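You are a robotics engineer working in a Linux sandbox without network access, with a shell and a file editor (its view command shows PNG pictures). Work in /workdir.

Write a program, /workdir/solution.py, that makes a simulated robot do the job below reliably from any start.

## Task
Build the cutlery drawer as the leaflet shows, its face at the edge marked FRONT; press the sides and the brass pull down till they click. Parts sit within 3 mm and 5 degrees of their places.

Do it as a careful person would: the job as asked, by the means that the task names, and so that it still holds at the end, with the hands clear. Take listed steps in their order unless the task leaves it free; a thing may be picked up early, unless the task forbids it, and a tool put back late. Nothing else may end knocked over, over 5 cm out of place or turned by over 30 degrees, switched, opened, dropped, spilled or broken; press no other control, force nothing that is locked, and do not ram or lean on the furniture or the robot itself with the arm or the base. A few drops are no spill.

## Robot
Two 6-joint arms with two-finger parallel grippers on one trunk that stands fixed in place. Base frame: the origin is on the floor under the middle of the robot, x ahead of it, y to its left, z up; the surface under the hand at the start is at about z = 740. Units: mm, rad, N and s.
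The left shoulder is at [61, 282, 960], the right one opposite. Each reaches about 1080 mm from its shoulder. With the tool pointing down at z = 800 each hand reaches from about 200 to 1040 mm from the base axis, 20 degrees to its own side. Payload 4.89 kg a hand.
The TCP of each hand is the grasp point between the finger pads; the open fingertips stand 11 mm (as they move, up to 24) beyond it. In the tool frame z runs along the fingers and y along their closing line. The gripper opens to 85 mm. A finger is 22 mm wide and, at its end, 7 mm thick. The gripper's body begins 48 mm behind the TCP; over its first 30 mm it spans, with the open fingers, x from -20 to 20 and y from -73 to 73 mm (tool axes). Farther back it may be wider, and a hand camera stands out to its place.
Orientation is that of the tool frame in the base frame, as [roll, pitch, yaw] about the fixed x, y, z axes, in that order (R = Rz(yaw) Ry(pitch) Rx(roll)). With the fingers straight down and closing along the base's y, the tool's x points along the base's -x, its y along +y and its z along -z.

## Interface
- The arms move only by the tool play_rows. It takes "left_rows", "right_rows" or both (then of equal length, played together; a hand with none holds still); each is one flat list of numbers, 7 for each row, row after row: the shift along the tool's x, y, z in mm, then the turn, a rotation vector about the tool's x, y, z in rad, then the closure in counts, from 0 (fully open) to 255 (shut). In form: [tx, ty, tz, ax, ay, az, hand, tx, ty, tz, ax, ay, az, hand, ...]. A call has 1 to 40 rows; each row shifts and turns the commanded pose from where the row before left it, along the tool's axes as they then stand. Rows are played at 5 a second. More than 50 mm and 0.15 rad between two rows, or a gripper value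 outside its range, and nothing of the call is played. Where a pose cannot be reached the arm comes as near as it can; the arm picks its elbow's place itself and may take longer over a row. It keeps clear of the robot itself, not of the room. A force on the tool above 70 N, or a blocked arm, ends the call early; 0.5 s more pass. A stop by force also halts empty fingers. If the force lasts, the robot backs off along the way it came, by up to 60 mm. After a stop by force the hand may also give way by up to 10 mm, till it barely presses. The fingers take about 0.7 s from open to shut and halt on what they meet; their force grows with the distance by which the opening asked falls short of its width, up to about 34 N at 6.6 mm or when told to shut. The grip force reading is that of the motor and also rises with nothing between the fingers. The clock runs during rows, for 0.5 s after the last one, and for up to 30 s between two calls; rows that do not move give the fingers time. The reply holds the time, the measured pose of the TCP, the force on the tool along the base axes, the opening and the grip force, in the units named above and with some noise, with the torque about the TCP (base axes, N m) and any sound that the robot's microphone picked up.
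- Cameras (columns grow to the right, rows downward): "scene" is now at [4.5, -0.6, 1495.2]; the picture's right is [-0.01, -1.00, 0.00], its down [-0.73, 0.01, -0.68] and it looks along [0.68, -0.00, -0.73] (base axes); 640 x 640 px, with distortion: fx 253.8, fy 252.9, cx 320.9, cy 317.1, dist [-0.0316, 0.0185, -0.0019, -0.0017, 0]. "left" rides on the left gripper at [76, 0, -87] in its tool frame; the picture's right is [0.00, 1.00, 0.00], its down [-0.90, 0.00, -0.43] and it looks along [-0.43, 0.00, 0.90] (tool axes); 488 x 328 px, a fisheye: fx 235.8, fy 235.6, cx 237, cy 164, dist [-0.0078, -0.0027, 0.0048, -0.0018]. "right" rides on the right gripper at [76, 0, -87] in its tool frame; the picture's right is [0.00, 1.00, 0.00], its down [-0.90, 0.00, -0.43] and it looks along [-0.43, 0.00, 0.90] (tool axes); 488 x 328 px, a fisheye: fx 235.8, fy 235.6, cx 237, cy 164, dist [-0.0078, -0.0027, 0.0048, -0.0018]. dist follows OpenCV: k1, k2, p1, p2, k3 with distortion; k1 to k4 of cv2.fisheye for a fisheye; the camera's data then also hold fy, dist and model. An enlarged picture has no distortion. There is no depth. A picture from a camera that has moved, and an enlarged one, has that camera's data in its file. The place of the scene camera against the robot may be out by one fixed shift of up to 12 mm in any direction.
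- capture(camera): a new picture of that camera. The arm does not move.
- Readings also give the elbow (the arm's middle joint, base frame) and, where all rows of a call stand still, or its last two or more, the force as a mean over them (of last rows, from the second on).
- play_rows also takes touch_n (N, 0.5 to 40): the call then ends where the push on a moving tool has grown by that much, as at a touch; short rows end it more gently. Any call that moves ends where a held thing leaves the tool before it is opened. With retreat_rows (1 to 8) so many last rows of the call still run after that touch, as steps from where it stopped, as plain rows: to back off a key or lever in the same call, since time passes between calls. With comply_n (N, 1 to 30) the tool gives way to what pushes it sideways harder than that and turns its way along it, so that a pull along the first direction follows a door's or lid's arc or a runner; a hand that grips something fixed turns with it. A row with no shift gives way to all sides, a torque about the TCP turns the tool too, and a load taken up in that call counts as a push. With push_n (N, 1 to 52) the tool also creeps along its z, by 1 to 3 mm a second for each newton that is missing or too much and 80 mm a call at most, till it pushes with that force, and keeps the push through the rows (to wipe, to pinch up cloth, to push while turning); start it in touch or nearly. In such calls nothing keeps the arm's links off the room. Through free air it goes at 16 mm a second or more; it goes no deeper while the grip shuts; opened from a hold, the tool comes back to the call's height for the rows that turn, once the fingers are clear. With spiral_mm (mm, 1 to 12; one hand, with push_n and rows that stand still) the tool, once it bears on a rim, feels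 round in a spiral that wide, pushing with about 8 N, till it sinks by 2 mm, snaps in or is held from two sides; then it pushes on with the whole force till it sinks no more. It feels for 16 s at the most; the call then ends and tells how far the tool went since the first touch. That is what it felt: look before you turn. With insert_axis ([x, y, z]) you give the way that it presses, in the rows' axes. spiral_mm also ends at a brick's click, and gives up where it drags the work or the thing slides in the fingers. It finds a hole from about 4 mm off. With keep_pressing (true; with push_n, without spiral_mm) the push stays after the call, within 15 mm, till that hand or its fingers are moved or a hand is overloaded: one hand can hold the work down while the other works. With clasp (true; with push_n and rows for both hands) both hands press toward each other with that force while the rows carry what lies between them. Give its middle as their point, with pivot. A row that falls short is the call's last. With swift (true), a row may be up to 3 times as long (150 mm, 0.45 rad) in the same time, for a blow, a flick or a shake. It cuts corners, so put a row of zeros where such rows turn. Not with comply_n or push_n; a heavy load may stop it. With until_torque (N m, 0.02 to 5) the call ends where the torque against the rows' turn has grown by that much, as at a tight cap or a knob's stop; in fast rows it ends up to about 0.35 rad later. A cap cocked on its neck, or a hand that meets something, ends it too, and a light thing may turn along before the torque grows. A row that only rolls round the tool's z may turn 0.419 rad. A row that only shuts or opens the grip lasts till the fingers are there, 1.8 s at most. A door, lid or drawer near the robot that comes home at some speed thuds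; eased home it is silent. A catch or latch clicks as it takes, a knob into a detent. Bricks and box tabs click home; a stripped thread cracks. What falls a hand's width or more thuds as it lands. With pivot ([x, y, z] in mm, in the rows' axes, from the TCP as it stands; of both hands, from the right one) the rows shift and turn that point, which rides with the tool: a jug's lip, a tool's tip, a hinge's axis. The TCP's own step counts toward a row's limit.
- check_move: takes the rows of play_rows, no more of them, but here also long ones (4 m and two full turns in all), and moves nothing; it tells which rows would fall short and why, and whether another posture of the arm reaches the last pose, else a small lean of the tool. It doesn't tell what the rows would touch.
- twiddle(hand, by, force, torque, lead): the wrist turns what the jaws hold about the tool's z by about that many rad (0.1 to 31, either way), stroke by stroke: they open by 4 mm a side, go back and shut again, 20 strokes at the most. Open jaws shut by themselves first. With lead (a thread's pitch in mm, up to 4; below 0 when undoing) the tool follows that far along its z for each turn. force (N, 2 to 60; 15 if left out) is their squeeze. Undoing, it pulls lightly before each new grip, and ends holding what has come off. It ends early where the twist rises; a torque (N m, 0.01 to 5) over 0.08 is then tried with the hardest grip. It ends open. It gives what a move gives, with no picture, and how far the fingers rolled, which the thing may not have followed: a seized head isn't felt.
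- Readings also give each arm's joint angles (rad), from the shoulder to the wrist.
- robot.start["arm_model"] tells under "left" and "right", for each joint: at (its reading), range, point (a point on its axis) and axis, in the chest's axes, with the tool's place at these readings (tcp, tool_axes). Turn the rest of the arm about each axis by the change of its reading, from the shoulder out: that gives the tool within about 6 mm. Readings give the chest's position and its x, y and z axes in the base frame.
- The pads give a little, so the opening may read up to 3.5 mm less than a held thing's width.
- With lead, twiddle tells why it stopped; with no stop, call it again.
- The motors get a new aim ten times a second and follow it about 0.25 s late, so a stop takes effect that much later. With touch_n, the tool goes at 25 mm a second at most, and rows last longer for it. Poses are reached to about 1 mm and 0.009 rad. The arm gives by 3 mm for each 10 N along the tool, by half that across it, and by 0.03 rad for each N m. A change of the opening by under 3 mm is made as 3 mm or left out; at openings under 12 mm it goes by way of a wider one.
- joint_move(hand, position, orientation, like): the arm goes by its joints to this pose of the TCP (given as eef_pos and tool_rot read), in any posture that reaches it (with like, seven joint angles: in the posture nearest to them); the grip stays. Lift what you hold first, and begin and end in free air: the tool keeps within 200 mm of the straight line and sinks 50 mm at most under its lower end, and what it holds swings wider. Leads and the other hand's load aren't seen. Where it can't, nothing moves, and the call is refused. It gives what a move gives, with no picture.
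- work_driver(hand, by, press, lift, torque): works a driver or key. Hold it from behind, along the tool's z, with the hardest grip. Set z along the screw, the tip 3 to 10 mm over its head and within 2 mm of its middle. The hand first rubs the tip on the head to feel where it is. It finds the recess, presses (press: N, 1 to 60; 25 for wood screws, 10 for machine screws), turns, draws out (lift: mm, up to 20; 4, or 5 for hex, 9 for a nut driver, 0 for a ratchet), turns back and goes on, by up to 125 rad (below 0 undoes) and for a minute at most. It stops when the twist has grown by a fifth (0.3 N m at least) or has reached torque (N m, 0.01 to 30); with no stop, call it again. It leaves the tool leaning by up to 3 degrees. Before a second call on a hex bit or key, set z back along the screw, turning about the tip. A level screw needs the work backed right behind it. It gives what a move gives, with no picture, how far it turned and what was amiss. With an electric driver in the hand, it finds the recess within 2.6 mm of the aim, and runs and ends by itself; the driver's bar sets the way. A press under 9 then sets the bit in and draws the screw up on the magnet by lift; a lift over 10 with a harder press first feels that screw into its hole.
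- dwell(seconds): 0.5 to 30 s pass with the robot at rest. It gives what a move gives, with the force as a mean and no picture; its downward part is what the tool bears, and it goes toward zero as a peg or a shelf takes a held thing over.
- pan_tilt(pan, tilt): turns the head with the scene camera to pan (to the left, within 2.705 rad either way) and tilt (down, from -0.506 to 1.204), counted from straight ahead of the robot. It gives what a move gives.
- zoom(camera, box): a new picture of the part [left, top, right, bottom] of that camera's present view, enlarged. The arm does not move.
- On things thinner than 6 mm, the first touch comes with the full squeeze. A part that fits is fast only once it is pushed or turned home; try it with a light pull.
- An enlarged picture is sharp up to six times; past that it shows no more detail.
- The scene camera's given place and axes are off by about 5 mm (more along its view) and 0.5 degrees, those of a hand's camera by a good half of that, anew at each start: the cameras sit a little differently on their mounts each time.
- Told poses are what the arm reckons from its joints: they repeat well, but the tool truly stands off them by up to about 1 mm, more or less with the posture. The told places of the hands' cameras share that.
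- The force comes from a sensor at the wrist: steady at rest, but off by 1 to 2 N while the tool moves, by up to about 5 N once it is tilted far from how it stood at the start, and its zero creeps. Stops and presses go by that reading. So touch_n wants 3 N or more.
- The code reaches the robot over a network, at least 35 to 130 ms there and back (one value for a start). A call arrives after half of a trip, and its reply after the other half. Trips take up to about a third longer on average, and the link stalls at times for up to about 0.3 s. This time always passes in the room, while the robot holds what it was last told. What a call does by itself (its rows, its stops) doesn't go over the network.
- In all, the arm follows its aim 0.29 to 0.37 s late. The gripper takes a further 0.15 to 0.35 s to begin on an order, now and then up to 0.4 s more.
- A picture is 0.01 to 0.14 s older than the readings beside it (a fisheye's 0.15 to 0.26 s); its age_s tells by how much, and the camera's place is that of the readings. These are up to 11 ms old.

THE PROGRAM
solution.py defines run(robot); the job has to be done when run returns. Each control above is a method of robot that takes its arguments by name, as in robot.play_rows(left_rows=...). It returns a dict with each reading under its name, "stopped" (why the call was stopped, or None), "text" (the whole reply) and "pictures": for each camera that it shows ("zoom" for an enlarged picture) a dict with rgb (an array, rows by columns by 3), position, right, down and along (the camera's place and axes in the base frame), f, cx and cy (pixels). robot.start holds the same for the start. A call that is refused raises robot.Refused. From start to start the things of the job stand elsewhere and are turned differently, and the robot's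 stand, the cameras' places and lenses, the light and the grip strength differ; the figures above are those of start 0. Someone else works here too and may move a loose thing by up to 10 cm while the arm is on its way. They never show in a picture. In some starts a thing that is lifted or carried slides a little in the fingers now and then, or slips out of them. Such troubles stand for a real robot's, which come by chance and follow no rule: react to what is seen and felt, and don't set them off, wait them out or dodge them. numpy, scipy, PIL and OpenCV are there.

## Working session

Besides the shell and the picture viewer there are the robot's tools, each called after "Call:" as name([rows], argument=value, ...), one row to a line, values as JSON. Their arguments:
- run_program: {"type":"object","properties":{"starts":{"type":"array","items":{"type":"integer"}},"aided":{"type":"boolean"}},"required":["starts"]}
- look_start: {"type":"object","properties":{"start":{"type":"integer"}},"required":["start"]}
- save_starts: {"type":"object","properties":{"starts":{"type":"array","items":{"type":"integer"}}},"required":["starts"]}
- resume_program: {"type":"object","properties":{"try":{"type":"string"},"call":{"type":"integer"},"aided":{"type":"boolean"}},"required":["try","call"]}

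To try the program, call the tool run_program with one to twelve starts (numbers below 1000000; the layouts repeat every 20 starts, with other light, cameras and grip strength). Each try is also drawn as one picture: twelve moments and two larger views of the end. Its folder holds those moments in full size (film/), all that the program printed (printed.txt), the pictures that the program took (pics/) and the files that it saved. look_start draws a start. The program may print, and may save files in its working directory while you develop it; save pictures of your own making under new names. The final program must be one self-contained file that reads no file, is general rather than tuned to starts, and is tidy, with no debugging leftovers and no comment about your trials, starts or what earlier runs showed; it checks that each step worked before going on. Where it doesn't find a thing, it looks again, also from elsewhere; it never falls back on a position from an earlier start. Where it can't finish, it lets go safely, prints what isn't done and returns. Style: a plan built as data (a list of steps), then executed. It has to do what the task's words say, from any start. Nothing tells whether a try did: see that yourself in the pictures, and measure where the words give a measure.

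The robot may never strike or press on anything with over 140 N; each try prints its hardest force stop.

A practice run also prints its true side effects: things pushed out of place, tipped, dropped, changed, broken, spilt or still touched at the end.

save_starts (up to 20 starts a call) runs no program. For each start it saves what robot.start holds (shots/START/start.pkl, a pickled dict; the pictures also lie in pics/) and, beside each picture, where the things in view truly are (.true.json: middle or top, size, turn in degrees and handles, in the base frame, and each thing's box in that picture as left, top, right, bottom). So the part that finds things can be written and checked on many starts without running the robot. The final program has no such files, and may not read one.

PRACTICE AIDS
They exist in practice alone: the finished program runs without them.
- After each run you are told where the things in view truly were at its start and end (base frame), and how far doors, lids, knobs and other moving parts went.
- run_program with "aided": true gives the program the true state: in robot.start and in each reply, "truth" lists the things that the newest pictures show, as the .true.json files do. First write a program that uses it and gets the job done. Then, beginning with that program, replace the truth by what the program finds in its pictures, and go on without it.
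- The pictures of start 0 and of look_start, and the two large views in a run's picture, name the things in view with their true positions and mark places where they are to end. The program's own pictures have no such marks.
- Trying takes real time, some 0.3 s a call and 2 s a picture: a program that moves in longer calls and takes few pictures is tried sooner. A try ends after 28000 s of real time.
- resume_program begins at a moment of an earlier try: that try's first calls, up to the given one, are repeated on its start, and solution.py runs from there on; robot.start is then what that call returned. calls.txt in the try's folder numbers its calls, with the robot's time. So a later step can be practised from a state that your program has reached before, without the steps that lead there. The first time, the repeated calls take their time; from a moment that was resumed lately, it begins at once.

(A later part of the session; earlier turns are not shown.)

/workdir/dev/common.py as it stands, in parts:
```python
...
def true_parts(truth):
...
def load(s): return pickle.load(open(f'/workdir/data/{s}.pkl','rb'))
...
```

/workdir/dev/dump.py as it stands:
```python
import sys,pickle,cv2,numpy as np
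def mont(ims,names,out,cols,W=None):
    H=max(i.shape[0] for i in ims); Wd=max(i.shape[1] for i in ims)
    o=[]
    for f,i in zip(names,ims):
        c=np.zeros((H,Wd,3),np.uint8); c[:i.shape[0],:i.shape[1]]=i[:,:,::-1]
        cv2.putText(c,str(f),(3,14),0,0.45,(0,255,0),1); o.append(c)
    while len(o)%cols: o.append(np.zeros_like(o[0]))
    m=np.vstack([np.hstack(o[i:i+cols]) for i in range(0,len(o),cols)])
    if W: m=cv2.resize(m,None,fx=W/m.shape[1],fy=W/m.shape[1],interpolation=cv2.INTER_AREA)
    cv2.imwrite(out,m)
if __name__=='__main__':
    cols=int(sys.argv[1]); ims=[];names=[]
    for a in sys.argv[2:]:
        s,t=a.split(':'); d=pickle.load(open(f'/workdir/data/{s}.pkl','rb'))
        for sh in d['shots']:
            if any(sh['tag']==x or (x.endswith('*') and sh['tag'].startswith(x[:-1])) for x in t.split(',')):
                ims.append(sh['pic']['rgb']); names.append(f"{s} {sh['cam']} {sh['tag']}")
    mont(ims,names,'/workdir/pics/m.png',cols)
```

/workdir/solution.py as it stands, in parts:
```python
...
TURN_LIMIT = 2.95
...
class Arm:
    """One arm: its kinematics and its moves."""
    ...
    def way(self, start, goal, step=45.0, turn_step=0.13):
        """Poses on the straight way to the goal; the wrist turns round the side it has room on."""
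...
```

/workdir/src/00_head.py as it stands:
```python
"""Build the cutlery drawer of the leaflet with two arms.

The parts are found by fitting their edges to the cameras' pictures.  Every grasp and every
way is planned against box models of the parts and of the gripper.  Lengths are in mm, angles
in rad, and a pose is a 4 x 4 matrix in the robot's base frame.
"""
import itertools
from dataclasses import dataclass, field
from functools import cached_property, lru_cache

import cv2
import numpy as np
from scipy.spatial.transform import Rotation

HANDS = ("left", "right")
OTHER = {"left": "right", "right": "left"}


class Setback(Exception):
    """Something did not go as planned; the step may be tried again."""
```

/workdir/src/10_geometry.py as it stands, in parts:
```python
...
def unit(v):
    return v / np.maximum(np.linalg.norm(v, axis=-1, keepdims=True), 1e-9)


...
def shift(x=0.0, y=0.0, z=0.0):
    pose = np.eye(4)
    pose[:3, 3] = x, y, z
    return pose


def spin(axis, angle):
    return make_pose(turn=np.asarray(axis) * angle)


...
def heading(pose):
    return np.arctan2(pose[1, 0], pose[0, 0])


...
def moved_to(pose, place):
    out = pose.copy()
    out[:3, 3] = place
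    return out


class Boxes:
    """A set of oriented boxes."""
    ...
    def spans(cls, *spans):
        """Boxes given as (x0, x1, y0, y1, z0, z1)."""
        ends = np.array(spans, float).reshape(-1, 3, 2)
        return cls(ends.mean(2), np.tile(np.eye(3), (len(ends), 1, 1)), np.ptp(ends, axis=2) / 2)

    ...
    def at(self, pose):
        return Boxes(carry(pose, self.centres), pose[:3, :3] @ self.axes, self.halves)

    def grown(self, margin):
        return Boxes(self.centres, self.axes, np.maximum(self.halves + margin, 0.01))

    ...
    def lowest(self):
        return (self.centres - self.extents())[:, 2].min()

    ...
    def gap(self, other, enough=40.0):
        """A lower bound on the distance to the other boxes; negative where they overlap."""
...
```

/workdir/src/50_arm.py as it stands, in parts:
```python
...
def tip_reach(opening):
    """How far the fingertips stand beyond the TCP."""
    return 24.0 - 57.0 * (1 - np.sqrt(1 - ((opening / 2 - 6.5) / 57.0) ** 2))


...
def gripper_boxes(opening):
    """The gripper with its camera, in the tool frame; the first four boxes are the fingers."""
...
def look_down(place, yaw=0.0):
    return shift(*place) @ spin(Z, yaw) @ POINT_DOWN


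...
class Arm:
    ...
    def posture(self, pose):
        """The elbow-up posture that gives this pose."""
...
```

View /workdir/pics/m.png

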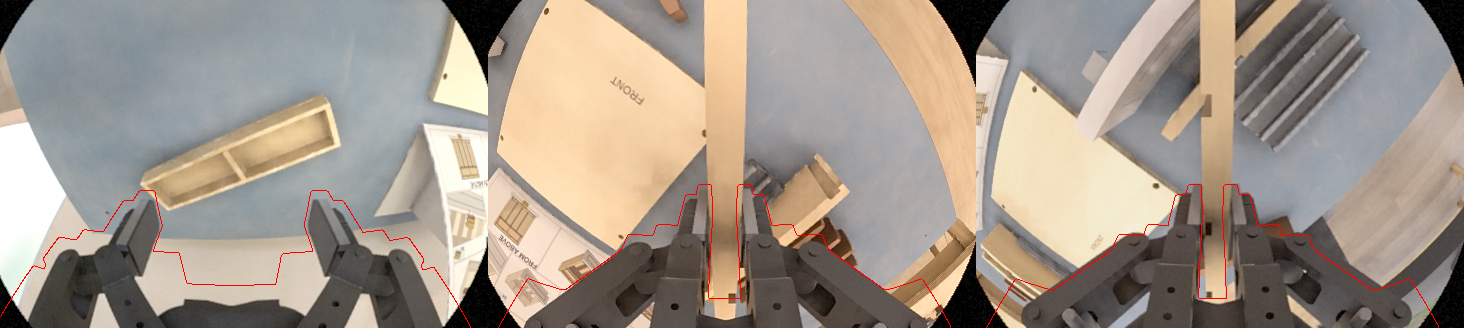

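```bash
cd /workdir; cat > src/60_world.py <<'EOF'
# ---------------------------------------------------------------------------------------------
# What is known of the things on the table
# ---------------------------------------------------------------------------------------------

RACK_FLOOR, RACK_HEIGHT = 10.0, 22.0


def seat(name, x, y, foot=12.0, yaw=0.0):
    """A part's pose in the bottom's frame: x to the right, y away from the edge marked FRONT."""
    return shift(x, y, foot - 6 + SHAPES[name].half[2]) @ spin(Z, yaw)


@dataclass(eq=False)
class Part:
    """A thing with its pose, None while that isn't known, and its seat once it is built in."""
    name: str
    pose: np.ndarray = None
    seat: np.ndarray = None

    @property
    def shape(self):
        return SHAPES[self.name]

    def boxes(self):
        return self.shape.boxes.at(self.pose)


def joined(boxes):
    return sum(boxes, Boxes())


def upright(shape, pose):
    """Of the poses that leave the shape alike, the one whose z points most upward."""
    return max((pose @ turn for turn in shape.symmetries), key=lambda alike: round(alike[2, 2], 1))


def rack_slot(shape, pose):
    """The piece of rack under a part that stands in one."""
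    foot = pose[2, 3] - shape.half[2] - TABLE
    if abs(pose[2, 2]) < 0.999 or abs(foot - RACK_FLOOR) > 3.5 or shape.half[1] > 10:
        return Boxes()
    length, width = min(shape.half[0] + 5, 66), shape.half[1] + 8
    slot = Boxes.spans((-length, length, -width, width, 0, RACK_HEIGHT))
    return slot.at(shift(*pose[:2, 3], TABLE) @ spin(Z, heading(pose)))


class World:
    """The parts, the leaflet, the racks and the table's extent."""

    def __init__(self, names):
        self.bottom, self.leaflet = Part("bottom", seat=np.eye(4)), Part("leaflet")
        self.parts = [self.bottom] + [Part(name) for name in names]
        self.racks = Boxes()
        self.table = np.array([[400.0, -650.0], [1300.0, 650.0]])

    @property
    def built(self):
        return [part for part in self.parts if part.seat is not None]

    @property
    def loose(self):
        return [part for part in self.parts if part.seat is None and part.pose is not None]

    def solids(self, without=()):
        """The boxes of the parts and the leaflet."""
        boxes = joined(part.boxes() for part in self.parts
                       if part.pose is not None and part not in without)
        if self.leaflet.pose is None or self.leaflet in without:
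            return boxes
        foot = self.leaflet.pose @ shift(z=-self.leaflet.shape.half[2])
        prop = Boxes.spans((-210, 210, 60, 190, 0, 110)).at(
            shift(*foot[:3, 3]) @ spin(Z, heading(foot)))
        return boxes + self.leaflet.boxes().grown(6) + prop

    def obstacles(self, without=()):
        return self.solids(without) + self.racks

    def racked(self, part):
        slot = rack_slot(part.shape, part.pose)
        return len(slot) > 0 and slot.grown(-6).gap(self.racks) < 0

    def on_table(self, boxes, margin):
        corners = boxes.corners()[..., :2]
        return np.all((corners > self.table[0] + margin) & (corners < self.table[1] - margin))

    def set_drawer(self, pose):
        for part in self.built:
            part.pose = pose @ part.seat

    def drawer(self):
        """The bottom and what is built on it, as one shape."""
        shape = copy.copy(self.bottom.shape)
        for part in self.built[1:]:
            shape.boxes += part.shape.boxes.at(part.seat)
            shape.edges += part.shape.edges.at(part.seat)[::2]
        return shape

    def imagined(self):
        """A copy to try plans in."""
        other = copy.copy(self)
        other.parts = [copy.copy(part) for part in self.parts]
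        other.bottom = other.parts[0]
        return other


EOF
cat > src/70_planning.py <<'EOF'
# ---------------------------------------------------------------------------------------------
# Planning of grasps, ways and places
# ---------------------------------------------------------------------------------------------

WIDEST_GRASP = 70.0
GRASP_DEPTHS = (32.0, 24.0, 17.0, 13.5)
GRASP_TILTS = (0.0, -0.17, 0.17, -0.35, 0.35, -0.52, 0.52, -0.7, 0.7)
GRASP_OFFSETS = (0.0, -20.0, 20.0, -40.0, 40.0, -70.0, 70.0)
TRAVEL_MARGIN = 20.0


@dataclass
class Grasp:
    """The tool's pose in the part's frame, the width held and the opening to come with."""
    tool: np.ndarray
    width: float
    opening: int
    cost: float


@lru_cache(maxsize=None)
def grasps(name, axis, sign):
    """The grasps that come at the shape along one of its axes, the firmest first."""
    shape, found = SHAPES[name], []
    inward = sign * np.eye(3)[axis]
    for centre, half in zip(shape.holds.centres, shape.holds.halves):
        deepest = 2 * half[axis] - 2
        depths = sorted({min(depth, deepest) for depth in GRASP_DEPTHS})
        for closing, flip in itertools.product({0, 1, 2} - {axis}, (1, -1)):
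            width, across = 2 * half[closing], flip * np.eye(3)[closing]
            along = np.cross(across, inward)
            frame = np.eye(4)
            frame[:3] = np.column_stack([along, across, inward, centre - half[axis] * inward])
            for depth, tilt, offset in itertools.product(depths, GRASP_TILTS, GRASP_OFFSETS):
                if width > WIDEST_GRASP or abs(offset) > max(abs(half @ along) - 25, 0):
                    continue
                tip = shift(offset + depth / 2 * np.tan(tilt), 0, depth - 11 * abs(np.sin(tilt)))
                tool = frame @ tip @ spin(Y, tilt) @ shift(z=-tip_reach(width))
                cost = (6 * abs(tilt) + abs(offset) / 14 + (depths[-1] - depth) / 7
                        + abs(centre @ across) / 20)
                found.append(Grasp(tool, width, int(width + (18 if width > 15 else 14)), cost))
                found.append(Grasp(tool, width, int(width + 8), cost + 1.5))
    return sorted(found, key=lambda grasp: grasp.cost)


def grasps_from_above(part):
    axis = int(np.abs(part.pose[2, :3]).argmax())
    return grasps(part.name, axis, -np.sign(part.pose[2, axis]))


def raised(pose, height):
    return shift(z=height) @ pose


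def clearance(boxes, obstacles, table_allowance=0.0):
    return min(boxes.gap(obstacles), boxes.lowest() - TABLE + table_allowance)


def free_height(boxes, obstacles, margin):
    """How far the boxes have to rise to be clear of the obstacles."""
    return next((height for height in np.arange(margin, 200.0, 2.0)
                 if boxes.at(shift(z=height)).gap(obstacles) >= margin), 200.0)


def can_grasp(arm, grasp, part_pose, lift):
    """Whether the arm reaches the part with this grasp, and still does with the part lifted."""
    tool = part_pose @ grasp.tool
    postures = (arm.posture(pose) for pose in (tool, raised(tool, lift), tool @ shift(z=-60)))
    return tool[2, 2] < -0.7 and all(posture.feasible and posture.spare > 4
                                     and abs(posture.turn) < TURN_LIMIT - 0.1 for posture in postures)


def room_to_grasp(grasp, part, part_pose, obstacles):
    """The least gap that the open gripper leaves on its way to and from the part."""
    tool, own = part_pose @ grasp.tool, part.shape.boxes.at(part_pose)
    gripper = gripper_boxes(grasp.opening)
    if gripper.at(tool).gap(own) < 1 or gripper_boxes(round(grasp.width)).at(tool).lowest() < TABLE + 1:
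        return -1.0
    return min(gripper.at(tool @ shift(z=-back)).gap(obstacles) for back in (0, 20, 45))


@dataclass
class Transfer:
    """Which arm takes a part, how, and the pose at which it lets go of it."""
    arm: Arm
    grasp: Grasp
    goal: np.ndarray
    cost: float


def plan_transfer(arms, world, part, goals, start=None):
    """The best way to take the part from its pose to one of the goals, or None."""
    part = Part(part.name, part.pose if start is None else start), part
    part, real = part
    obstacles = world.obstacles(without=[real])
    lift = free_height(part.boxes(), obstacles, 6.0) + 8
    hovers = [free_height(part.shape.boxes.at(goal), obstacles, 6.0) + 12 for goal in goals]
    best = None
    for grasp in grasps_from_above(part):
        if best and grasp.cost > best.cost:
            break
        tool = part.pose @ grasp.tool
        reaching = [(arm, goal) for arm in arms if can_grasp(arm, grasp, part.pose, lift)
                    for goal, hover in zip(goals, hovers) if can_grasp(arm, grasp, goal, hover)]
        room = room_to_grasp(grasp, part, part.pose, obstacles) if reaching else -1.0
        for arm, goal in reaching if room > 1.5 else ():
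            least = min(room, room_to_grasp(grasp, part, goal, obstacles))
            first, last = arm.posture(tool), arm.posture(raised(goal @ grasp.tool, max(hovers)))
            cost = (grasp.cost + max(0, 6 - least) / 2 + 0.15 * abs(last.turn - first.turn)
                    + max(0, 30 - min(first.spare, last.spare)) / 25)
            if least > 1.0 and (best is None or cost < best.cost):
                best = Transfer(arm, grasp, goal, cost)
    return best


def within_reach(arm, pose):
    """The pose, drawn toward the arm's base till the arm reaches it."""
    inward = unit((arm.base - pose[:3, 3]) * (1, 1, 0))
    for distance in range(0, 400, 10):
        nearer = shift(*(distance * inward)) @ pose
        if arm.posture(nearer).spare > 8:
            return nearer
    return pose


def plan_route(arm, start, goal, moving, obstacles):
    """Poses to go through to the goal, low but clear of the obstacles.  The moving boxes are
    those of the gripper and its load, in the tool frame."""
    ends = [clearance(moving.at(pose), obstacles) for pose in (start, goal)]

    def passable(corners):
        poses = [start]
        for corner in corners:
            poses += arm.way(poses[-1], corner, 25.0, 0.12)
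        postures = [arm.posture(pose) for pose in poses]
        if not all(posture.spare > -3 and abs(posture.turn) < TURN_LIMIT + 0.05 for posture in postures[1:]):
            return False
        for pose in poses[1:-1]:
            away = [np.linalg.norm(pose[:3, 3] - end[:3, 3]) for end in (start, goal)]
            wanted = min(TRAVEL_MARGIN, *(max(end, 0) - 1 + max(0, far - 60) / 4 for end, far in zip(ends, away)))
            if clearance(moving.at(pose), obstacles) < wanted:
                return False
        return True

    if passable([goal]):
        return [goal]
    for height in np.arange(min(start[2, 3], goal[2, 3]), 1150, 12.0):
        above = [within_reach(arm, raised(pose, max(0, height - pose[2, 3]))) for pose in (start, goal)]
        middle = arm.way(*above)
        middle = middle[len(middle) // 2]
        inward = unit((arm.base - middle[:3, 3]) * (1, 1, 0))
        for corners in (above, [above[0], shift(*(100 * inward)) @ middle, above[1]]):
            if passable([*corners, goal]):
                return [*corners, goal]
    raise Setback(f"the {arm.side} hand has no clear way")


EOF
sed -i 's/^import itertools/import copy\nimport itertools/' src/00_head.py
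```

```text
(no output)
```

```bash
cd /workdir; python3 - <<'EOF'
s=open('/workdir/src/70_planning.py').read()
s=s.replace('''def plan_transfer(arms, world, part, goals, start=None):
    """The best way to take the part from its pose to one of the goals, or None."""
    part = Part(part.name, part.pose if start is None else start), part
    part, real = part
    obstacles = world.obstacles(without=[real])
''','''def plan_transfer(arms, world, part, goal):
    """The best way to take the part to the goal, or to a pose that is alike; None if there is none."""
    goals = [goal @ turn for turn in part.shape.symmetries]
    obstacles = world.obstacles(without=[part])
''')
s=s.replace('''    hovers = [free_height(part.shape.boxes.at(goal), obstacles, 6.0) + 12 for goal in goals]
''','''    hover = free_height(part.shape.boxes.at(goal), obstacles, 6.0) + 12
''')
s=s.replace('''for goal, hover in zip(goals, hovers) if''','''for goal in goals if''').replace("max(hovers)","hover")
s=s.replace('''def within_reach(arm, pose):''','''def finished_drawer(steps):
    return SHAPES["bottom"].boxes + joined(SHAPES[step.part].boxes.at(step.seat) for step in steps)


def reach_to_spare(arm, name, pose, lift):
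    """The arm's spare reach with the tool pointing down at the part's top, lifted."""
    return arm.posture(look_down(pose[:3, 3] + (SHAPES[name].half[2] + lift) * Z)).spare


def swept(boxes, start, goal):
    """The boxes at several points of a straight push from the start to the goal."""
    return joined(boxes.at(moved_to(start, place))
                  for place in np.linspace(start[:3, 3], goal[:3, 3], 5))


def in_the_way(world, site, steps):
    """The loose parts that would hinder the bottom's way to the site or the work there."""
    path = swept(world.bottom.shape.boxes, world.bottom.pose, site)
    drawer = finished_drawer(steps).at(site)
    return [part for part in world.loose if not world.racked(part)
            and (part.boxes().gap(path) < 12 or part.boxes().gap(drawer, 80) < 50)]


def rehearse(arms, world, site, steps):
    """The cost of all transfers with the bottom at the site."""
    world, total = world.imagined(), 0.0
    for part in in_the_way(world, site, steps):
        part.pose, total = None, total + 3
    world.set_drawer(site)
    for step in steps:
        parts = [part for part in world.parts if part.name == step.part and part.seat is None]
        if parts[0].pose is not None:
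            transfer = plan_transfer(arms, world, parts[0], site @ step.seat)
            total += transfer.cost if transfer else 40 if world.racked(parts[0]) else 10
        parts[0].pose, parts[0].seat = site @ step.seat, step.seat
    return total


def plan_site(arms, world, steps):
    """Where on the table the arms can best build the drawer."""
    start, finished = world.bottom.pose, finished_drawer(steps)
    fixed = world.obstacles(without=[world.bottom] + [p for p in world.loose if not world.racked(p)])
    room = min(world.bottom.boxes().gap(fixed) - 2, 10)
    fetchers = {part.name: [arm for arm in arms if reach_to_spare(arm, part.name, part.pose, 0) > 0]
                for part in world.loose if world.racked(part)}
    options = []
    for dx, dy in itertools.product(range(0, -300, -15), range(-120, 121, 20)):
        site = shift(dx, dy) @ start
        if (dx or dy) and not (world.on_table(world.bottom.shape.boxes.at(site), 10)
                               and swept(world.bottom.shape.boxes, start, site).gap(fixed) > room):
            continue
        spares = [max(reach_to_spare(arm, step.part, site @ step.seat, 85)
                      for arm in fetchers.get(step.part) or arms) for step in steps]
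        cost = (np.maximum(25 - np.array(spares), 0).sum() / 25 + np.hypot(dx, dy) / 100
                + 2 * bool(dx or dy) + max(0, 40 - finished.at(site).gap(fixed)) / 8)
        options.append((cost + 2 * len(in_the_way(world, site, steps)), cost, site))
    options.sort(key=lambda option: option[0])
    best = None
    for _, cost, site in options[:40:2]:
        if best and best[0] < 40 and cost > best[2] + 2:
            break
        total = rehearse(arms, world, site, steps)
        if best is None or total + cost < best[0] + best[2]:
            best = total, site, cost
        if best[0] < 15:
            break
    return best[1]


def plan_parking(arms, world, part, keep_clear, onward):
    """A transfer that sets the part down, as it stands, at a free spot.  The onward test tells
    whether a pose is a good one to go on from."""
    obstacles = world.obstacles(without=[part]) + keep_clear
    axes = np.rint(spin(Z, -heading(part.pose)) @ part.pose)
    level = spin(Z, heading(part.pose)) @ moved_to(axes, (0, 0, 0))
    level = shift(z=TABLE - part.shape.boxes.at(level).lowest()) @ level
    spots = [(np.hypot(x - part.pose[0, 3], y - part.pose[1, 3]) + 30 * abs(turn)
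              + 2 * max(0, min(np.hypot(x - arm.base[0], y - arm.base[1]) for arm in arms) - 750),
              x, y, turn)
             for x, y, turn in itertools.product(range(440, 960, 25), range(-700, 701, 35),
                                                 np.arange(-3, 5) * np.pi / 4)]
    for margin in (65.0, 40.0, 25.0):
        tried = 0
        for _, x, y, turn in sorted(spots):
            pose = shift(x, y) @ spin(Z, turn) @ level
            boxes = part.shape.hull.at(pose)
            if not world.on_table(boxes, 25) or boxes.gap(obstacles, margin + 1) < margin:
                continue
            transfer = plan_transfer(arms, world, part, pose)
            if transfer and onward(transfer.goal):
                return transfer
            tried += 1
            if tried > 60:
                break
    return None


def within_reach(arm, pose):''')
open('/workdir/src/70_planning.py','w').write(s)
EOF
cat > src/90_plan.py <<'EOF'
# ---------------------------------------------------------------------------------------------
# The plan
# ---------------------------------------------------------------------------------------------

@dataclass(eq=False)
class Step:
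    """A part and its seat.  It is lowered with the lead, in the bottom's axes, to keep it off
    its neighbours; a part with a catch stops that far above its seat till it is pressed."""
    part: str
    seat: np.ndarray
    lead: tuple = (0.0, 0.0)
    catch: float = 0.0


ACROSS = np.pi / 2
PLAN = [
    Step("left side", seat("left side", -123, 0, yaw=ACROSS), catch=9.0),
    Step("right side", seat("right side", 123, 0, yaw=ACROSS), catch=9.0),
    Step("inner front", seat("inner front", 0, -123)),
    Step("back", seat("back", 0, 123)),
    Step("cross divider", seat("cross divider", 0, 58)),
    *(Step("long divider", seat("long divider", x, -32.5, yaw=ACROSS)) for x in LONG_SLOTS),
    *(Step("short divider", seat("short divider", x, 90.5, yaw=ACROSS)) for x in SHORT_SLOTS),
    Step("face", seat("face", 0, -145.2, foot=3), lead=(0, -1.0)),
    Step("pull", seat("pull", 0, -153.4, foot=82), catch=13.0),
    Step("till", seat("till", 0, 88.5, foot=57), lead=(0, -1.0)),
]


EOF
cat >> dev/common.py <<'EOF'
class FakeLink:
    def __init__(s,start): s.readings=dict(start)
def true_world(s):
    d=load(s); link=FakeLink(d['start']); arms=[Arm(link,h) for h in HANDS]
    w=World([st.part for st in PLAN])
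    for n,P,t in true_parts(d['truth']):
        p=[p for p in w.parts if p.name==n and p.pose is None][0]; p.pose=P
    X0,Y0=[p.pose[:2,3]-(0,220) for p in w.parts if p.name=='right side'][0]
    w.leaflet.pose=shift(X0+192,Y0+55,TABLE+3)@spin(Z,-np.pi/2)@spin(X,-0.5)@shift(z=148.5)
    w.racks=Boxes.spans((X0-66,X0+66,Y0+205,Y0+431,740,762),(X0-150,X0+24,Y0-366,Y0-234,740,762))
    w.table=np.array([[X0-275,Y0-650],[X0+450,Y0+650]])
    return d,arms,w
EOF
cat > dev/t_plan.py <<'EOF'
exec(open('/workdir/dev/common.py').read())
def brief(t,part):
    if t is None: return 'NONE'
    g=t.grasp.tool; tilt=np.degrees(np.arccos(abs(g[2,2])))
    return f"{t.arm.side[0]}{t.cost:.1f}"+(f"t{tilt:.0f}" if tilt>1 else '')
for s in map(int,sys.argv[1:]):
    d,arms,w=true_world(s); t0=time.time()
    site=plan_site(arms,w,PLAN); t1=time.time()
    out=[f'{s} {t1-t0:.0f}s drag {(site[:2,3]-w.bottom.pose[:2,3]).round().astype(int)}']
    for p in in_the_way(w,site,PLAN):
        clear=swept(w.bottom.shape.boxes,w.bottom.pose,site).grown(-30)+finished_drawer(PLAN).at(site)
        t=plan_parking(arms,w,p,clear,lambda g:True)
        out.append(f'park {p.name[:5]} {brief(t,p)} {t.goal[:2,3].astype(int) if t else ""}')
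        if t: p.pose=t.goal
    w.set_drawer(site)
    for st in PLAN:
        p=[p for p in w.parts if p.name==st.part and p.seat is None][0]
        t=plan_transfer(arms,w,p,site@st.seat) if p.pose is not None else None
        out.append(brief(t,p)); p.seat=st.seat; p.pose=site@st.seat
    print(' '.join(out),f'{time.time()-t1:.0f}s',flush=True)
EOF
export OMP_NUM_THREADS=1 OPENBLAS_NUM_THREADS=1; (python3 dev/t_plan.py $(seq 20 29) > /tmp/a.txt 2>&1 &  python3 dev/t_plan.py $(seq 30 39) > /tmp/b.txt 2>&1; wait); cat /tmp/a.txt /tmp/b.txt
```

```text
20 2s drag [-150    0] park cross l0.1 [640 385] l0.0 l0.1 r0.1 r3.7 l0.3 l1.2 l1.2 l1.2 l1.2 l1.2 r2.9 l0.9 r4.5t30 1s
21 17s drag [-105   20] park cross r0.1 [ 665 -420] l0.4 NONE r4.5t30 r3.6 r0.3 l1.2 l1.2 l1.2 l1.2 l1.2 r8.3t40 NONE r9.9t40 1s
22 1s drag [0 0] r0.2 l0.2 r0.2 r3.3 r0.4 l1.3 l1.3 l1.3 l1.3 l1.3 r3.0 r0.3 r4.7t10 1s
23 2s drag [-150    0] park cross r0.2 [ 665 -560] l3.7t10 l0.2 r0.3 r3.5 r0.4 l1.3 l1.3 l1.3 l2.5t10 l1.3 r3.1 l0.0 r8.1t40 1s
24 1s drag [-90   0] park cross r1.2 [ 765 -665] l0.0 r1.9t10 r0.1 r0.1 r0.3 l1.2 l1.2 l1.2 l2.3t10 l3.6t20 r3.4 l0.4 r2.6t20 0s
25 3s drag [-105    0] park cross r0.2 [ 615 -525] l0.0 l0.1 r0.1 r3.3 r0.3 l1.2 l1.2 l1.2 l1.2 l1.2 r2.9 NONE r0.7 1s
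26 2s drag [-120  -20] park cross r0.1 [ 590 -560] l0.1 l0.1 r0.1 r3.3 r0.3 l1.2 l1.2 l1.3 l1.2 l1.2 r2.9 NONE r0.5 1s
27 0s drag [0 0] park cross r1.4 [ 590 -455] l0.0 l0.1 l0.0 r3.3 r0.2 l1.2 l1.2 l1.2 l1.2 l1.2 r2.9 r0.3 r0.5 1s
28 0s drag [0 0] park cross r3.7t20 [ 590 -420] park pull r1.1t10 [615 245] l1.0 l0.4 r0.4 r0.4 r0.1 l1.2 l1.2 l1.2 l1.3 l1.3 r2.8 r0.2 r4.1t30 1s
29 3s drag [-30 -20] park cross l0.3 [515 455] l0.0 l0.1 l0.1 r3.6 l0.3 l1.2 l1.2 l1.2 l1.2 l1.2 r2.9 NONE r0.5 1s
30 3s drag [-105  -20] park cross r0.2 [ 515 -455] l0.4 l0.4 r0.4 r3.6 r0.2 l1.2 l1.2 l1.2 l1.3 l1.2 r3.2 NONE r0.5 1s
31 1s drag [0 0] park cross l0.1 [ 490 -280] l0.0 l2.7 l0.0 l4.8 r0.1 l1.2 l1.2 l1.3 l1.2 l1.2 r2.8 l0.7 r2.0t10 1s
32 1s drag [-15 -20] park cross r0.2 [ 515 -630] r0.2 l0.2 r0.3 r3.5 r0.1 l1.3 l1.3 l1.3 l1.3 l1.3 r3.1 l0.4 r0.6 0s
33 4s drag [-45   0] l0.4 NONE r2.4t10 r3.6 r0.3 l1.2 l1.2 l1.2 l1.2 l1.2 r6.2t20 NONE r2.6t20 1s
34 0s drag [-45  20] park cross r0.2t90 [ 690 -630] l0.0 l0.0 r0.1 r3.3 NONE l1.2 l1.2 l1.2 l1.2 l2.2t10 r2.9 l2.7t20 r0.5 1s
35 0s drag [-75  20] l0.0 l0.0 r0.1 r3.3 r0.1 l1.2 l1.2 l1.2 l1.2 l1.2 r2.9 l0.1 r2.0t10 0s
36 1s drag [-60 -20] r0.0 r0.1 r0.1 r3.3 r1.2 l1.2 l1.2 l1.2 l1.2 l1.2 r2.9 l0.3 r0.4 0s
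37 2s drag [-105  -40] park cross r2.9 [ 590 -385] l0.4 l0.4 r0.4 r3.6 r0.1 l1.2 l1.2 l1.2 l1.3 l1.2 r3.9 l5.2t40 r4.8t10 1s
38 1s drag [-15  20] park cross r0.2 [ 540 -455] l0.3 l0.3 r0.2 r3.3 r0.0 l1.3 l1.3 l1.3 l1.3 l1.3 r3.0 l0.2 r0.9 0s
39 3s drag [-120  -20] park cross r0.2 [ 515 -455] l0.2 l0.2 r0.3 r3.5 r0.4 l1.3 l1.3 l1.3 l1.3 l1.2 r3.1 l0.7 r0.5 1s
```

```bash
cd /workdir; ls; wc -l src/*.py dev/*.py; cat src/00_head.py src/10_geometry.py src/20_shapes.py
```

```text
__pycache__
data
dev
pics
runs
shots
solution.py
src
start0
   23 src/00_head.py
  162 src/10_geometry.py
  136 src/20_shapes.py
  243 src/30_pictures.py
  158 src/40_search.py
  191 src/50_arm.py
  105 src/60_world.py
  253 src/70_planning.py
   29 src/90_plan.py
   64 dev/collect.py
   65 dev/common.py
   19 dev/dump.py
   51 dev/lib0.py
   15 dev/mont.py
   20 dev/rect.py
   17 dev/t_cal.py
   28 dev/t_col.py
   28 dev/t_find.py
   18 dev/t_grip.py
   15 dev/t_leaf.py
   12 dev/t_mask.py
   20 dev/t_plan.py
   12 dev/t_shape.py
 1684 total
"""Build the cutlery drawer of the leaflet with two arms.

The parts are found by fitting their edges to the cameras' pictures.  Every grasp and every
way is planned against box models of the parts and of the gripper.  Lengths are in mm, angles
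in rad, and a pose is a 4 x 4 matrix in the robot's base frame.
"""
import copy
import itertools
from dataclasses import dataclass, field
from functools import cached_property, lru_cache

import cv2
import numpy as np
from scipy.spatial.transform import Rotation

HANDS = ("left", "right")
OTHER = {"left": "right", "right": "left"}


class Setback(Exception):
    """Something did not go as planned; the step may be tried again."""


# ---------------------------------------------------------------------------------------------
# Poses and boxes
# ---------------------------------------------------------------------------------------------

X, Y, Z = np.eye(3)


def unit(v):
    return v / np.maximum(np.linalg.norm(v, axis=-1, keepdims=True), 1e-9)


def make_pose(place=(0, 0, 0), turn=(0, 0, 0)):
    """The pose with this origin and this rotation vector."""
    pose = np.eye(4)
    pose[:3, :3] = cv2.Rodrigues(np.array(turn, float))[0]
    pose[:3, 3] = place
    return pose


def shift(x=0.0, y=0.0, z=0.0):
    pose = np.eye(4)
    pose[:3, 3] = x, y, z
    return pose


def spin(axis, angle):
    return make_pose(turn=np.asarray(axis) * angle)


def inverse(pose):
    out = np.eye(4)
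    out[:3, :3] = pose[:3, :3].T
    out[:3, 3] = -pose[:3, :3].T @ pose[:3, 3]
    return out


def carry(pose, points):
    """Points of a pose's own frame, in the frame that the pose is given in."""
    return np.asarray(points) @ pose[:3, :3].T + pose[:3, 3]


def rotation_vector(pose):
    return Rotation.from_matrix(pose[:3, :3]).as_rotvec()


def difference(pose, reference):
    """Shift and turn that lead from the reference to the pose, in the reference's axes."""
    step = inverse(reference) @ pose
    return np.r_[step[:3, 3], rotation_vector(step)]


def heading(pose):
    return np.arctan2(pose[1, 0], pose[0, 0])


def wrap(angle):
    return (angle + np.pi) % (2 * np.pi) - np.pi


def moved_to(pose, place):
    out = pose.copy()
    out[:3, 3] = place
    return out


class Boxes:
    """A set of oriented boxes."""

    CORNERS = np.array(list(itertools.product((-1.0, 1.0), repeat=3)))

    def __init__(self, centres=(), axes=(), halves=()):
        self.centres = np.reshape(centres, (-1, 3))
        self.axes = np.reshape(axes, (-1, 3, 3))
        self.halves = np.reshape(halves, (-1, 3))

    @classmethod
    def spans(cls, *spans):
        """Boxes given as (x0, x1, y0, y1, z0, z1)."""
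        ends = np.array(spans, float).reshape(-1, 3, 2)
        return cls(ends.mean(2), np.tile(np.eye(3), (len(ends), 1, 1)), np.ptp(ends, axis=2) / 2)

    @classmethod
    def bars(cls, starts, ends, widths, depths, side=X):
        """Boxes that run from the starts to the ends; their depth lies toward the side."""
        starts, ends = np.array(starts, float), np.array(ends, float)
        along = unit(ends - starts)
        across = unit(np.cross(along, side))
        halves = np.broadcast_arrays(np.linalg.norm(ends - starts, axis=1), widths, depths)
        return cls((starts + ends) / 2, np.stack([along, across, np.cross(along, across)], 2),
                   np.transpose(halves) / 2)

    def __len__(self):
        return len(self.centres)

    def __add__(self, other):
        return Boxes(np.r_[self.centres, other.centres], np.r_[self.axes, other.axes],
                     np.r_[self.halves, other.halves])

    def __getitem__(self, which):
        return Boxes(self.centres[which], self.axes[which], self.halves[which])

    def at(self, pose):
        return Boxes(carry(pose, self.centres), pose[:3, :3] @ self.axes, self.halves)

    def grown(self, margin):
        return Boxes(self.centres, self.axes, np.maximum(self.halves + margin, 0.01))

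    def corners(self):
        local = self.CORNERS * self.halves[:, None]
        return self.centres[:, None] + local @ self.axes.transpose(0, 2, 1)

    def extents(self):
        """Half sizes along the axes of the frame."""
        return (np.abs(self.axes) @ self.halves[..., None])[..., 0]

    def lowest(self):
        return (self.centres - self.extents())[:, 2].min()

    def highest(self):
        return (self.centres + self.extents())[:, 2].max()

    def gap(self, other, enough=40.0):
        """A lower bound on the distance to the other boxes; negative where they overlap."""
        apart = (np.abs(self.centres[:, None] - other.centres)
                 - self.extents()[:, None] - other.extents()).max(2)
        i, j = np.nonzero(apart < enough)
        if not len(i):
            return enough
        a, b = self.axes[i].transpose(0, 2, 1), other.axes[j].transpose(0, 2, 1)
        crossed = unit(np.cross(a[:, :, None], b[:, None]).reshape(-1, 9, 3))
        lines = np.concatenate([a, b, crossed], 1)
        gaps = (np.abs(lines @ (self.centres[i] - other.centres[j])[..., None])
                - np.abs(lines @ self.axes[i]) @ self.halves[i][..., None]
                - np.abs(lines @ other.axes[j]) @ other.halves[j][..., None])[..., 0]
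        gaps[np.linalg.norm(lines, axis=2) < 0.5] = -np.inf
        return min(gaps.max(1).min(), enough)

    def contain(self, points):
        """Which of the points lie inside a box."""
        local = ((points[:, None] - self.centres)[:, :, None] @ self.axes)[:, :, 0]
        return (np.abs(local) < self.halves).all(2).any(1)

    def depths(self, eye, rays):
        """How far each ray, a unit vector from the eye, goes till it meets a box."""
        depths = np.full(len(rays), np.inf)
        offsets = self.centres - eye
        misses = (offsets ** 2).sum(1) - np.maximum(rays @ offsets.T, 0) ** 2
        i, j = np.nonzero(misses < (self.halves ** 2).sum(1))
        start = -(offsets[:, None] @ self.axes)[:, 0][j]
        ways = (rays[i, None] @ self.axes[j])[:, 0]
        ways[np.abs(ways) < 1e-9] = 1e-9
        first, second = (-self.halves[j] - start) / ways, (self.halves[j] - start) / ways
        enters, leaves = np.minimum(first, second).max(1), np.maximum(first, second).min(1)
        met = (enters < leaves) & (enters > 0)
        np.minimum.at(depths, i[met], enters[met])
        return depths

    def hide(self, eye, points):
        """Which of the points the boxes hide from the eye."""
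        return self.depths(eye, unit(points - eye)) < np.linalg.norm(points - eye, axis=1)


# ---------------------------------------------------------------------------------------------
# The parts.  Each has x along its length, y across it and z up, about its middle.
# ---------------------------------------------------------------------------------------------

HALF_TURN = {"x": spin(X, np.pi), "y": spin(Y, np.pi), "z": spin(Z, np.pi)}


@dataclass
class Edges:
    """Points on a shape's edges.  The normals of the two faces that meet there are as long as
    these faces are wide.  Details are the edges that tell the shape from its likes."""
    points: np.ndarray
    tangents: np.ndarray
    normals: np.ndarray
    details: np.ndarray

    def __getitem__(self, which):
        return Edges(*(values[which] for values in vars(self).values()))

    def __add__(self, other):
        return Edges(*map(np.concatenate, zip(vars(self).values(), vars(other).values())))

    def at(self, pose):
        turn = pose[:3, :3].T
        return Edges(carry(pose, self.points), self.tangents @ turn, self.normals @ turn,
                     self.details)


def convex_edges(solid, cuts, spacing):
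    """The outer edges of what is left of the solid boxes once the cuts are taken away."""
    boxes = solid + cuts
    points, axes, owners = [], [], []
    for owner, (centre, half) in enumerate(zip(boxes.centres, boxes.halves)):
        for axis, signs in itertools.product(range(3), itertools.product((-1, 1), repeat=2)):
            count = max(int(2 * half[axis] / spacing), 2 * int(half[axis] > 1.2))
            for along in (np.arange(count) + 0.5) / max(count, 1) * 2 - 1:
                points.append(centre + half * np.roll([along, *signs], axis))
                axes.append(np.roll(np.eye(3), -axis, 0))
                owners.append(owner)
    points, axes, owners = np.array(points), np.array(axes), np.array(owners)
    sides = np.array(list(itertools.product((-1.0, 1.0), repeat=2)))
    probes = [points + 0.1 * side @ axes[:, 1:] for side in sides]
    filled = np.array([solid.contain(probe) & ~cuts.contain(probe) for probe in probes]).T
    widths = np.maximum(2 * axes[:, [2, 1]] @ boxes.halves[owners][..., None], 4)
    normals = -sides[filled.argmax(1)][:, :, None] * axes[:, 1:] * widths
    return Edges(points, axes[:, 0], normals, owners > 0)[filled.sum(1) == 1]


def hole_rim(centre, radius):
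    angles = np.linspace(0, 2 * np.pi, 12, endpoint=False)
    outward = np.c_[np.cos(angles), np.sin(angles), 0 * angles]
    return Edges(centre + radius * outward, np.cross(Z, outward),
                 np.tile(2 * radius * Z, (12, 2, 1)), np.ones(12, bool))


class Shape:
    """A kind of part: its colour, its solid boxes, the boxes to hold it by, its edges and the
    half turns that leave it alike."""

    def __init__(self, colour, size, solid=None, cuts=(), alike="", spacing=4.0):
        self.colour, self.half = colour, np.array(size) / 2
        self.hull = self.holds = Boxes(np.zeros(3), np.eye(3), self.half)
        self.boxes = self.hull if solid is None else Boxes.spans(*solid)
        self.edges = convex_edges(self.boxes, Boxes.spans(*cuts), spacing)
        self.symmetries = [np.eye(4)] + [HALF_TURN[axis] for axis in alike]


def grooves(size, side, places, width, depth):
    _, y, z = np.array(size) / 2
    return [(x - width / 2, x + width / 2, side * y, side * (y - depth), -z, z) for x in places]


def board(colour, size, front_grooves=(), back_grooves=(), alike="y"):
    """A board whose corners are tapered to lead it into its grooves."""
    cuts = grooves(size, -1, front_grooves, 8.6, 4) + grooves(size, 1, back_grooves, 8.6, 4)
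    shape = Shape(colour, size, cuts=cuts, alike=alike, spacing=3.0)
    points = shape.edges.points
    inside = shape.half - np.abs(points)
    near_end, near_top = np.clip(1 - inside[:, 0] / 10, 0, 1), np.clip(1 - inside[:, 2] / 8, 0, 1)
    points[:, 0] -= np.sign(points[:, 0]) * 2.0 * near_end * near_top
    points[:, 1] *= 1 - 1.4 / shape.half[1] * near_end * near_top
    return shape


def side_shape(inner_face):
    size = (270, 14, 68)
    dowels = [(x - 3.5, x + 3.5, -3.5, 3.5, -43, -34) for x in (-100, 100)]
    return Shape("pine", size, [(-135, 135, -7, 7, -34, 34), *dowels],
                 grooves(size, inner_face, (-123, 58, 123), 12.6, 5), spacing=3.0)


def bottom_shape():
    shape = Shape("pine", (260, 270, 12), alike="z")
    for x, y in itertools.product((-123, 123), (-100, 100)):
        shape.edges += hole_rim((x, y, 6), 4.3)
    return shape


def face_shape():
    hooks = [(side * 95, side * 115, *span) for side in (-1, 1)
             for span in ((9.5, 32.5, 29.5, 31.5), (29, 32.5, 9.5, 29.5))]
    return Shape("white", (290, 19, 95), [(-145, 145, -9.5, 9.5, -47.5, 47.5), *hooks],
                 [(-26, 26, -9.5, 9.5, 44.5, 47.5)], spacing=3.0)


def till_shape():
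    walls = [(-114, 114, side * 23, side * 28, -11, 11) for side in (-1, 1)]
    walls += [(x - 3, x + 3, -28, 28, -11, 11) for x in (-111, 0, 111)]
    shape = Shape("pine", (228, 56, 22), [(-114, 114, -28, 28, -11, -7), *walls], alike="z")
    shape.holds = shape.hull + shape.boxes[[1, 2, 4]]
    return shape


def pull_shape():
    legs = [(-25, 25, y - 1.5, y + 1.5, -8, 8) for y in (-19.5, -3, 19.5)]
    return Shape("brass", (50, 42, 16), [(-25, 25, -21, 21, 5, 8), *legs],
                 [(-25, 25, -4.6, -3.6, 7.6, 8)], spacing=2.0)


LONG_SLOTS, SHORT_SLOTS = (-58, 0, 58), (-38.7, 38.7)
SHAPES = {
    "bottom": bottom_shape(),
    "left side": side_shape(-1),
    "right side": side_shape(1),
    "inner front": board("pine", (241.4, 12, 68), back_grooves=LONG_SLOTS),
    "back": board("pine", (241.4, 12, 68), front_grooves=SHORT_SLOTS),
    "cross divider": board("walnut", (241.4, 12, 45), LONG_SLOTS, SHORT_SLOTS),
    "long divider": board("walnut", (176.4, 8, 45), alike="xyz"),
    "short divider": board("walnut", (60.4, 8, 45), alike="xyz"),
    "face": face_shape(),
    "pull": pull_shape(),
    "till": till_shape(),
    "leaflet": Shape("white", (420, 4, 297), spacing=8.0),
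}
```

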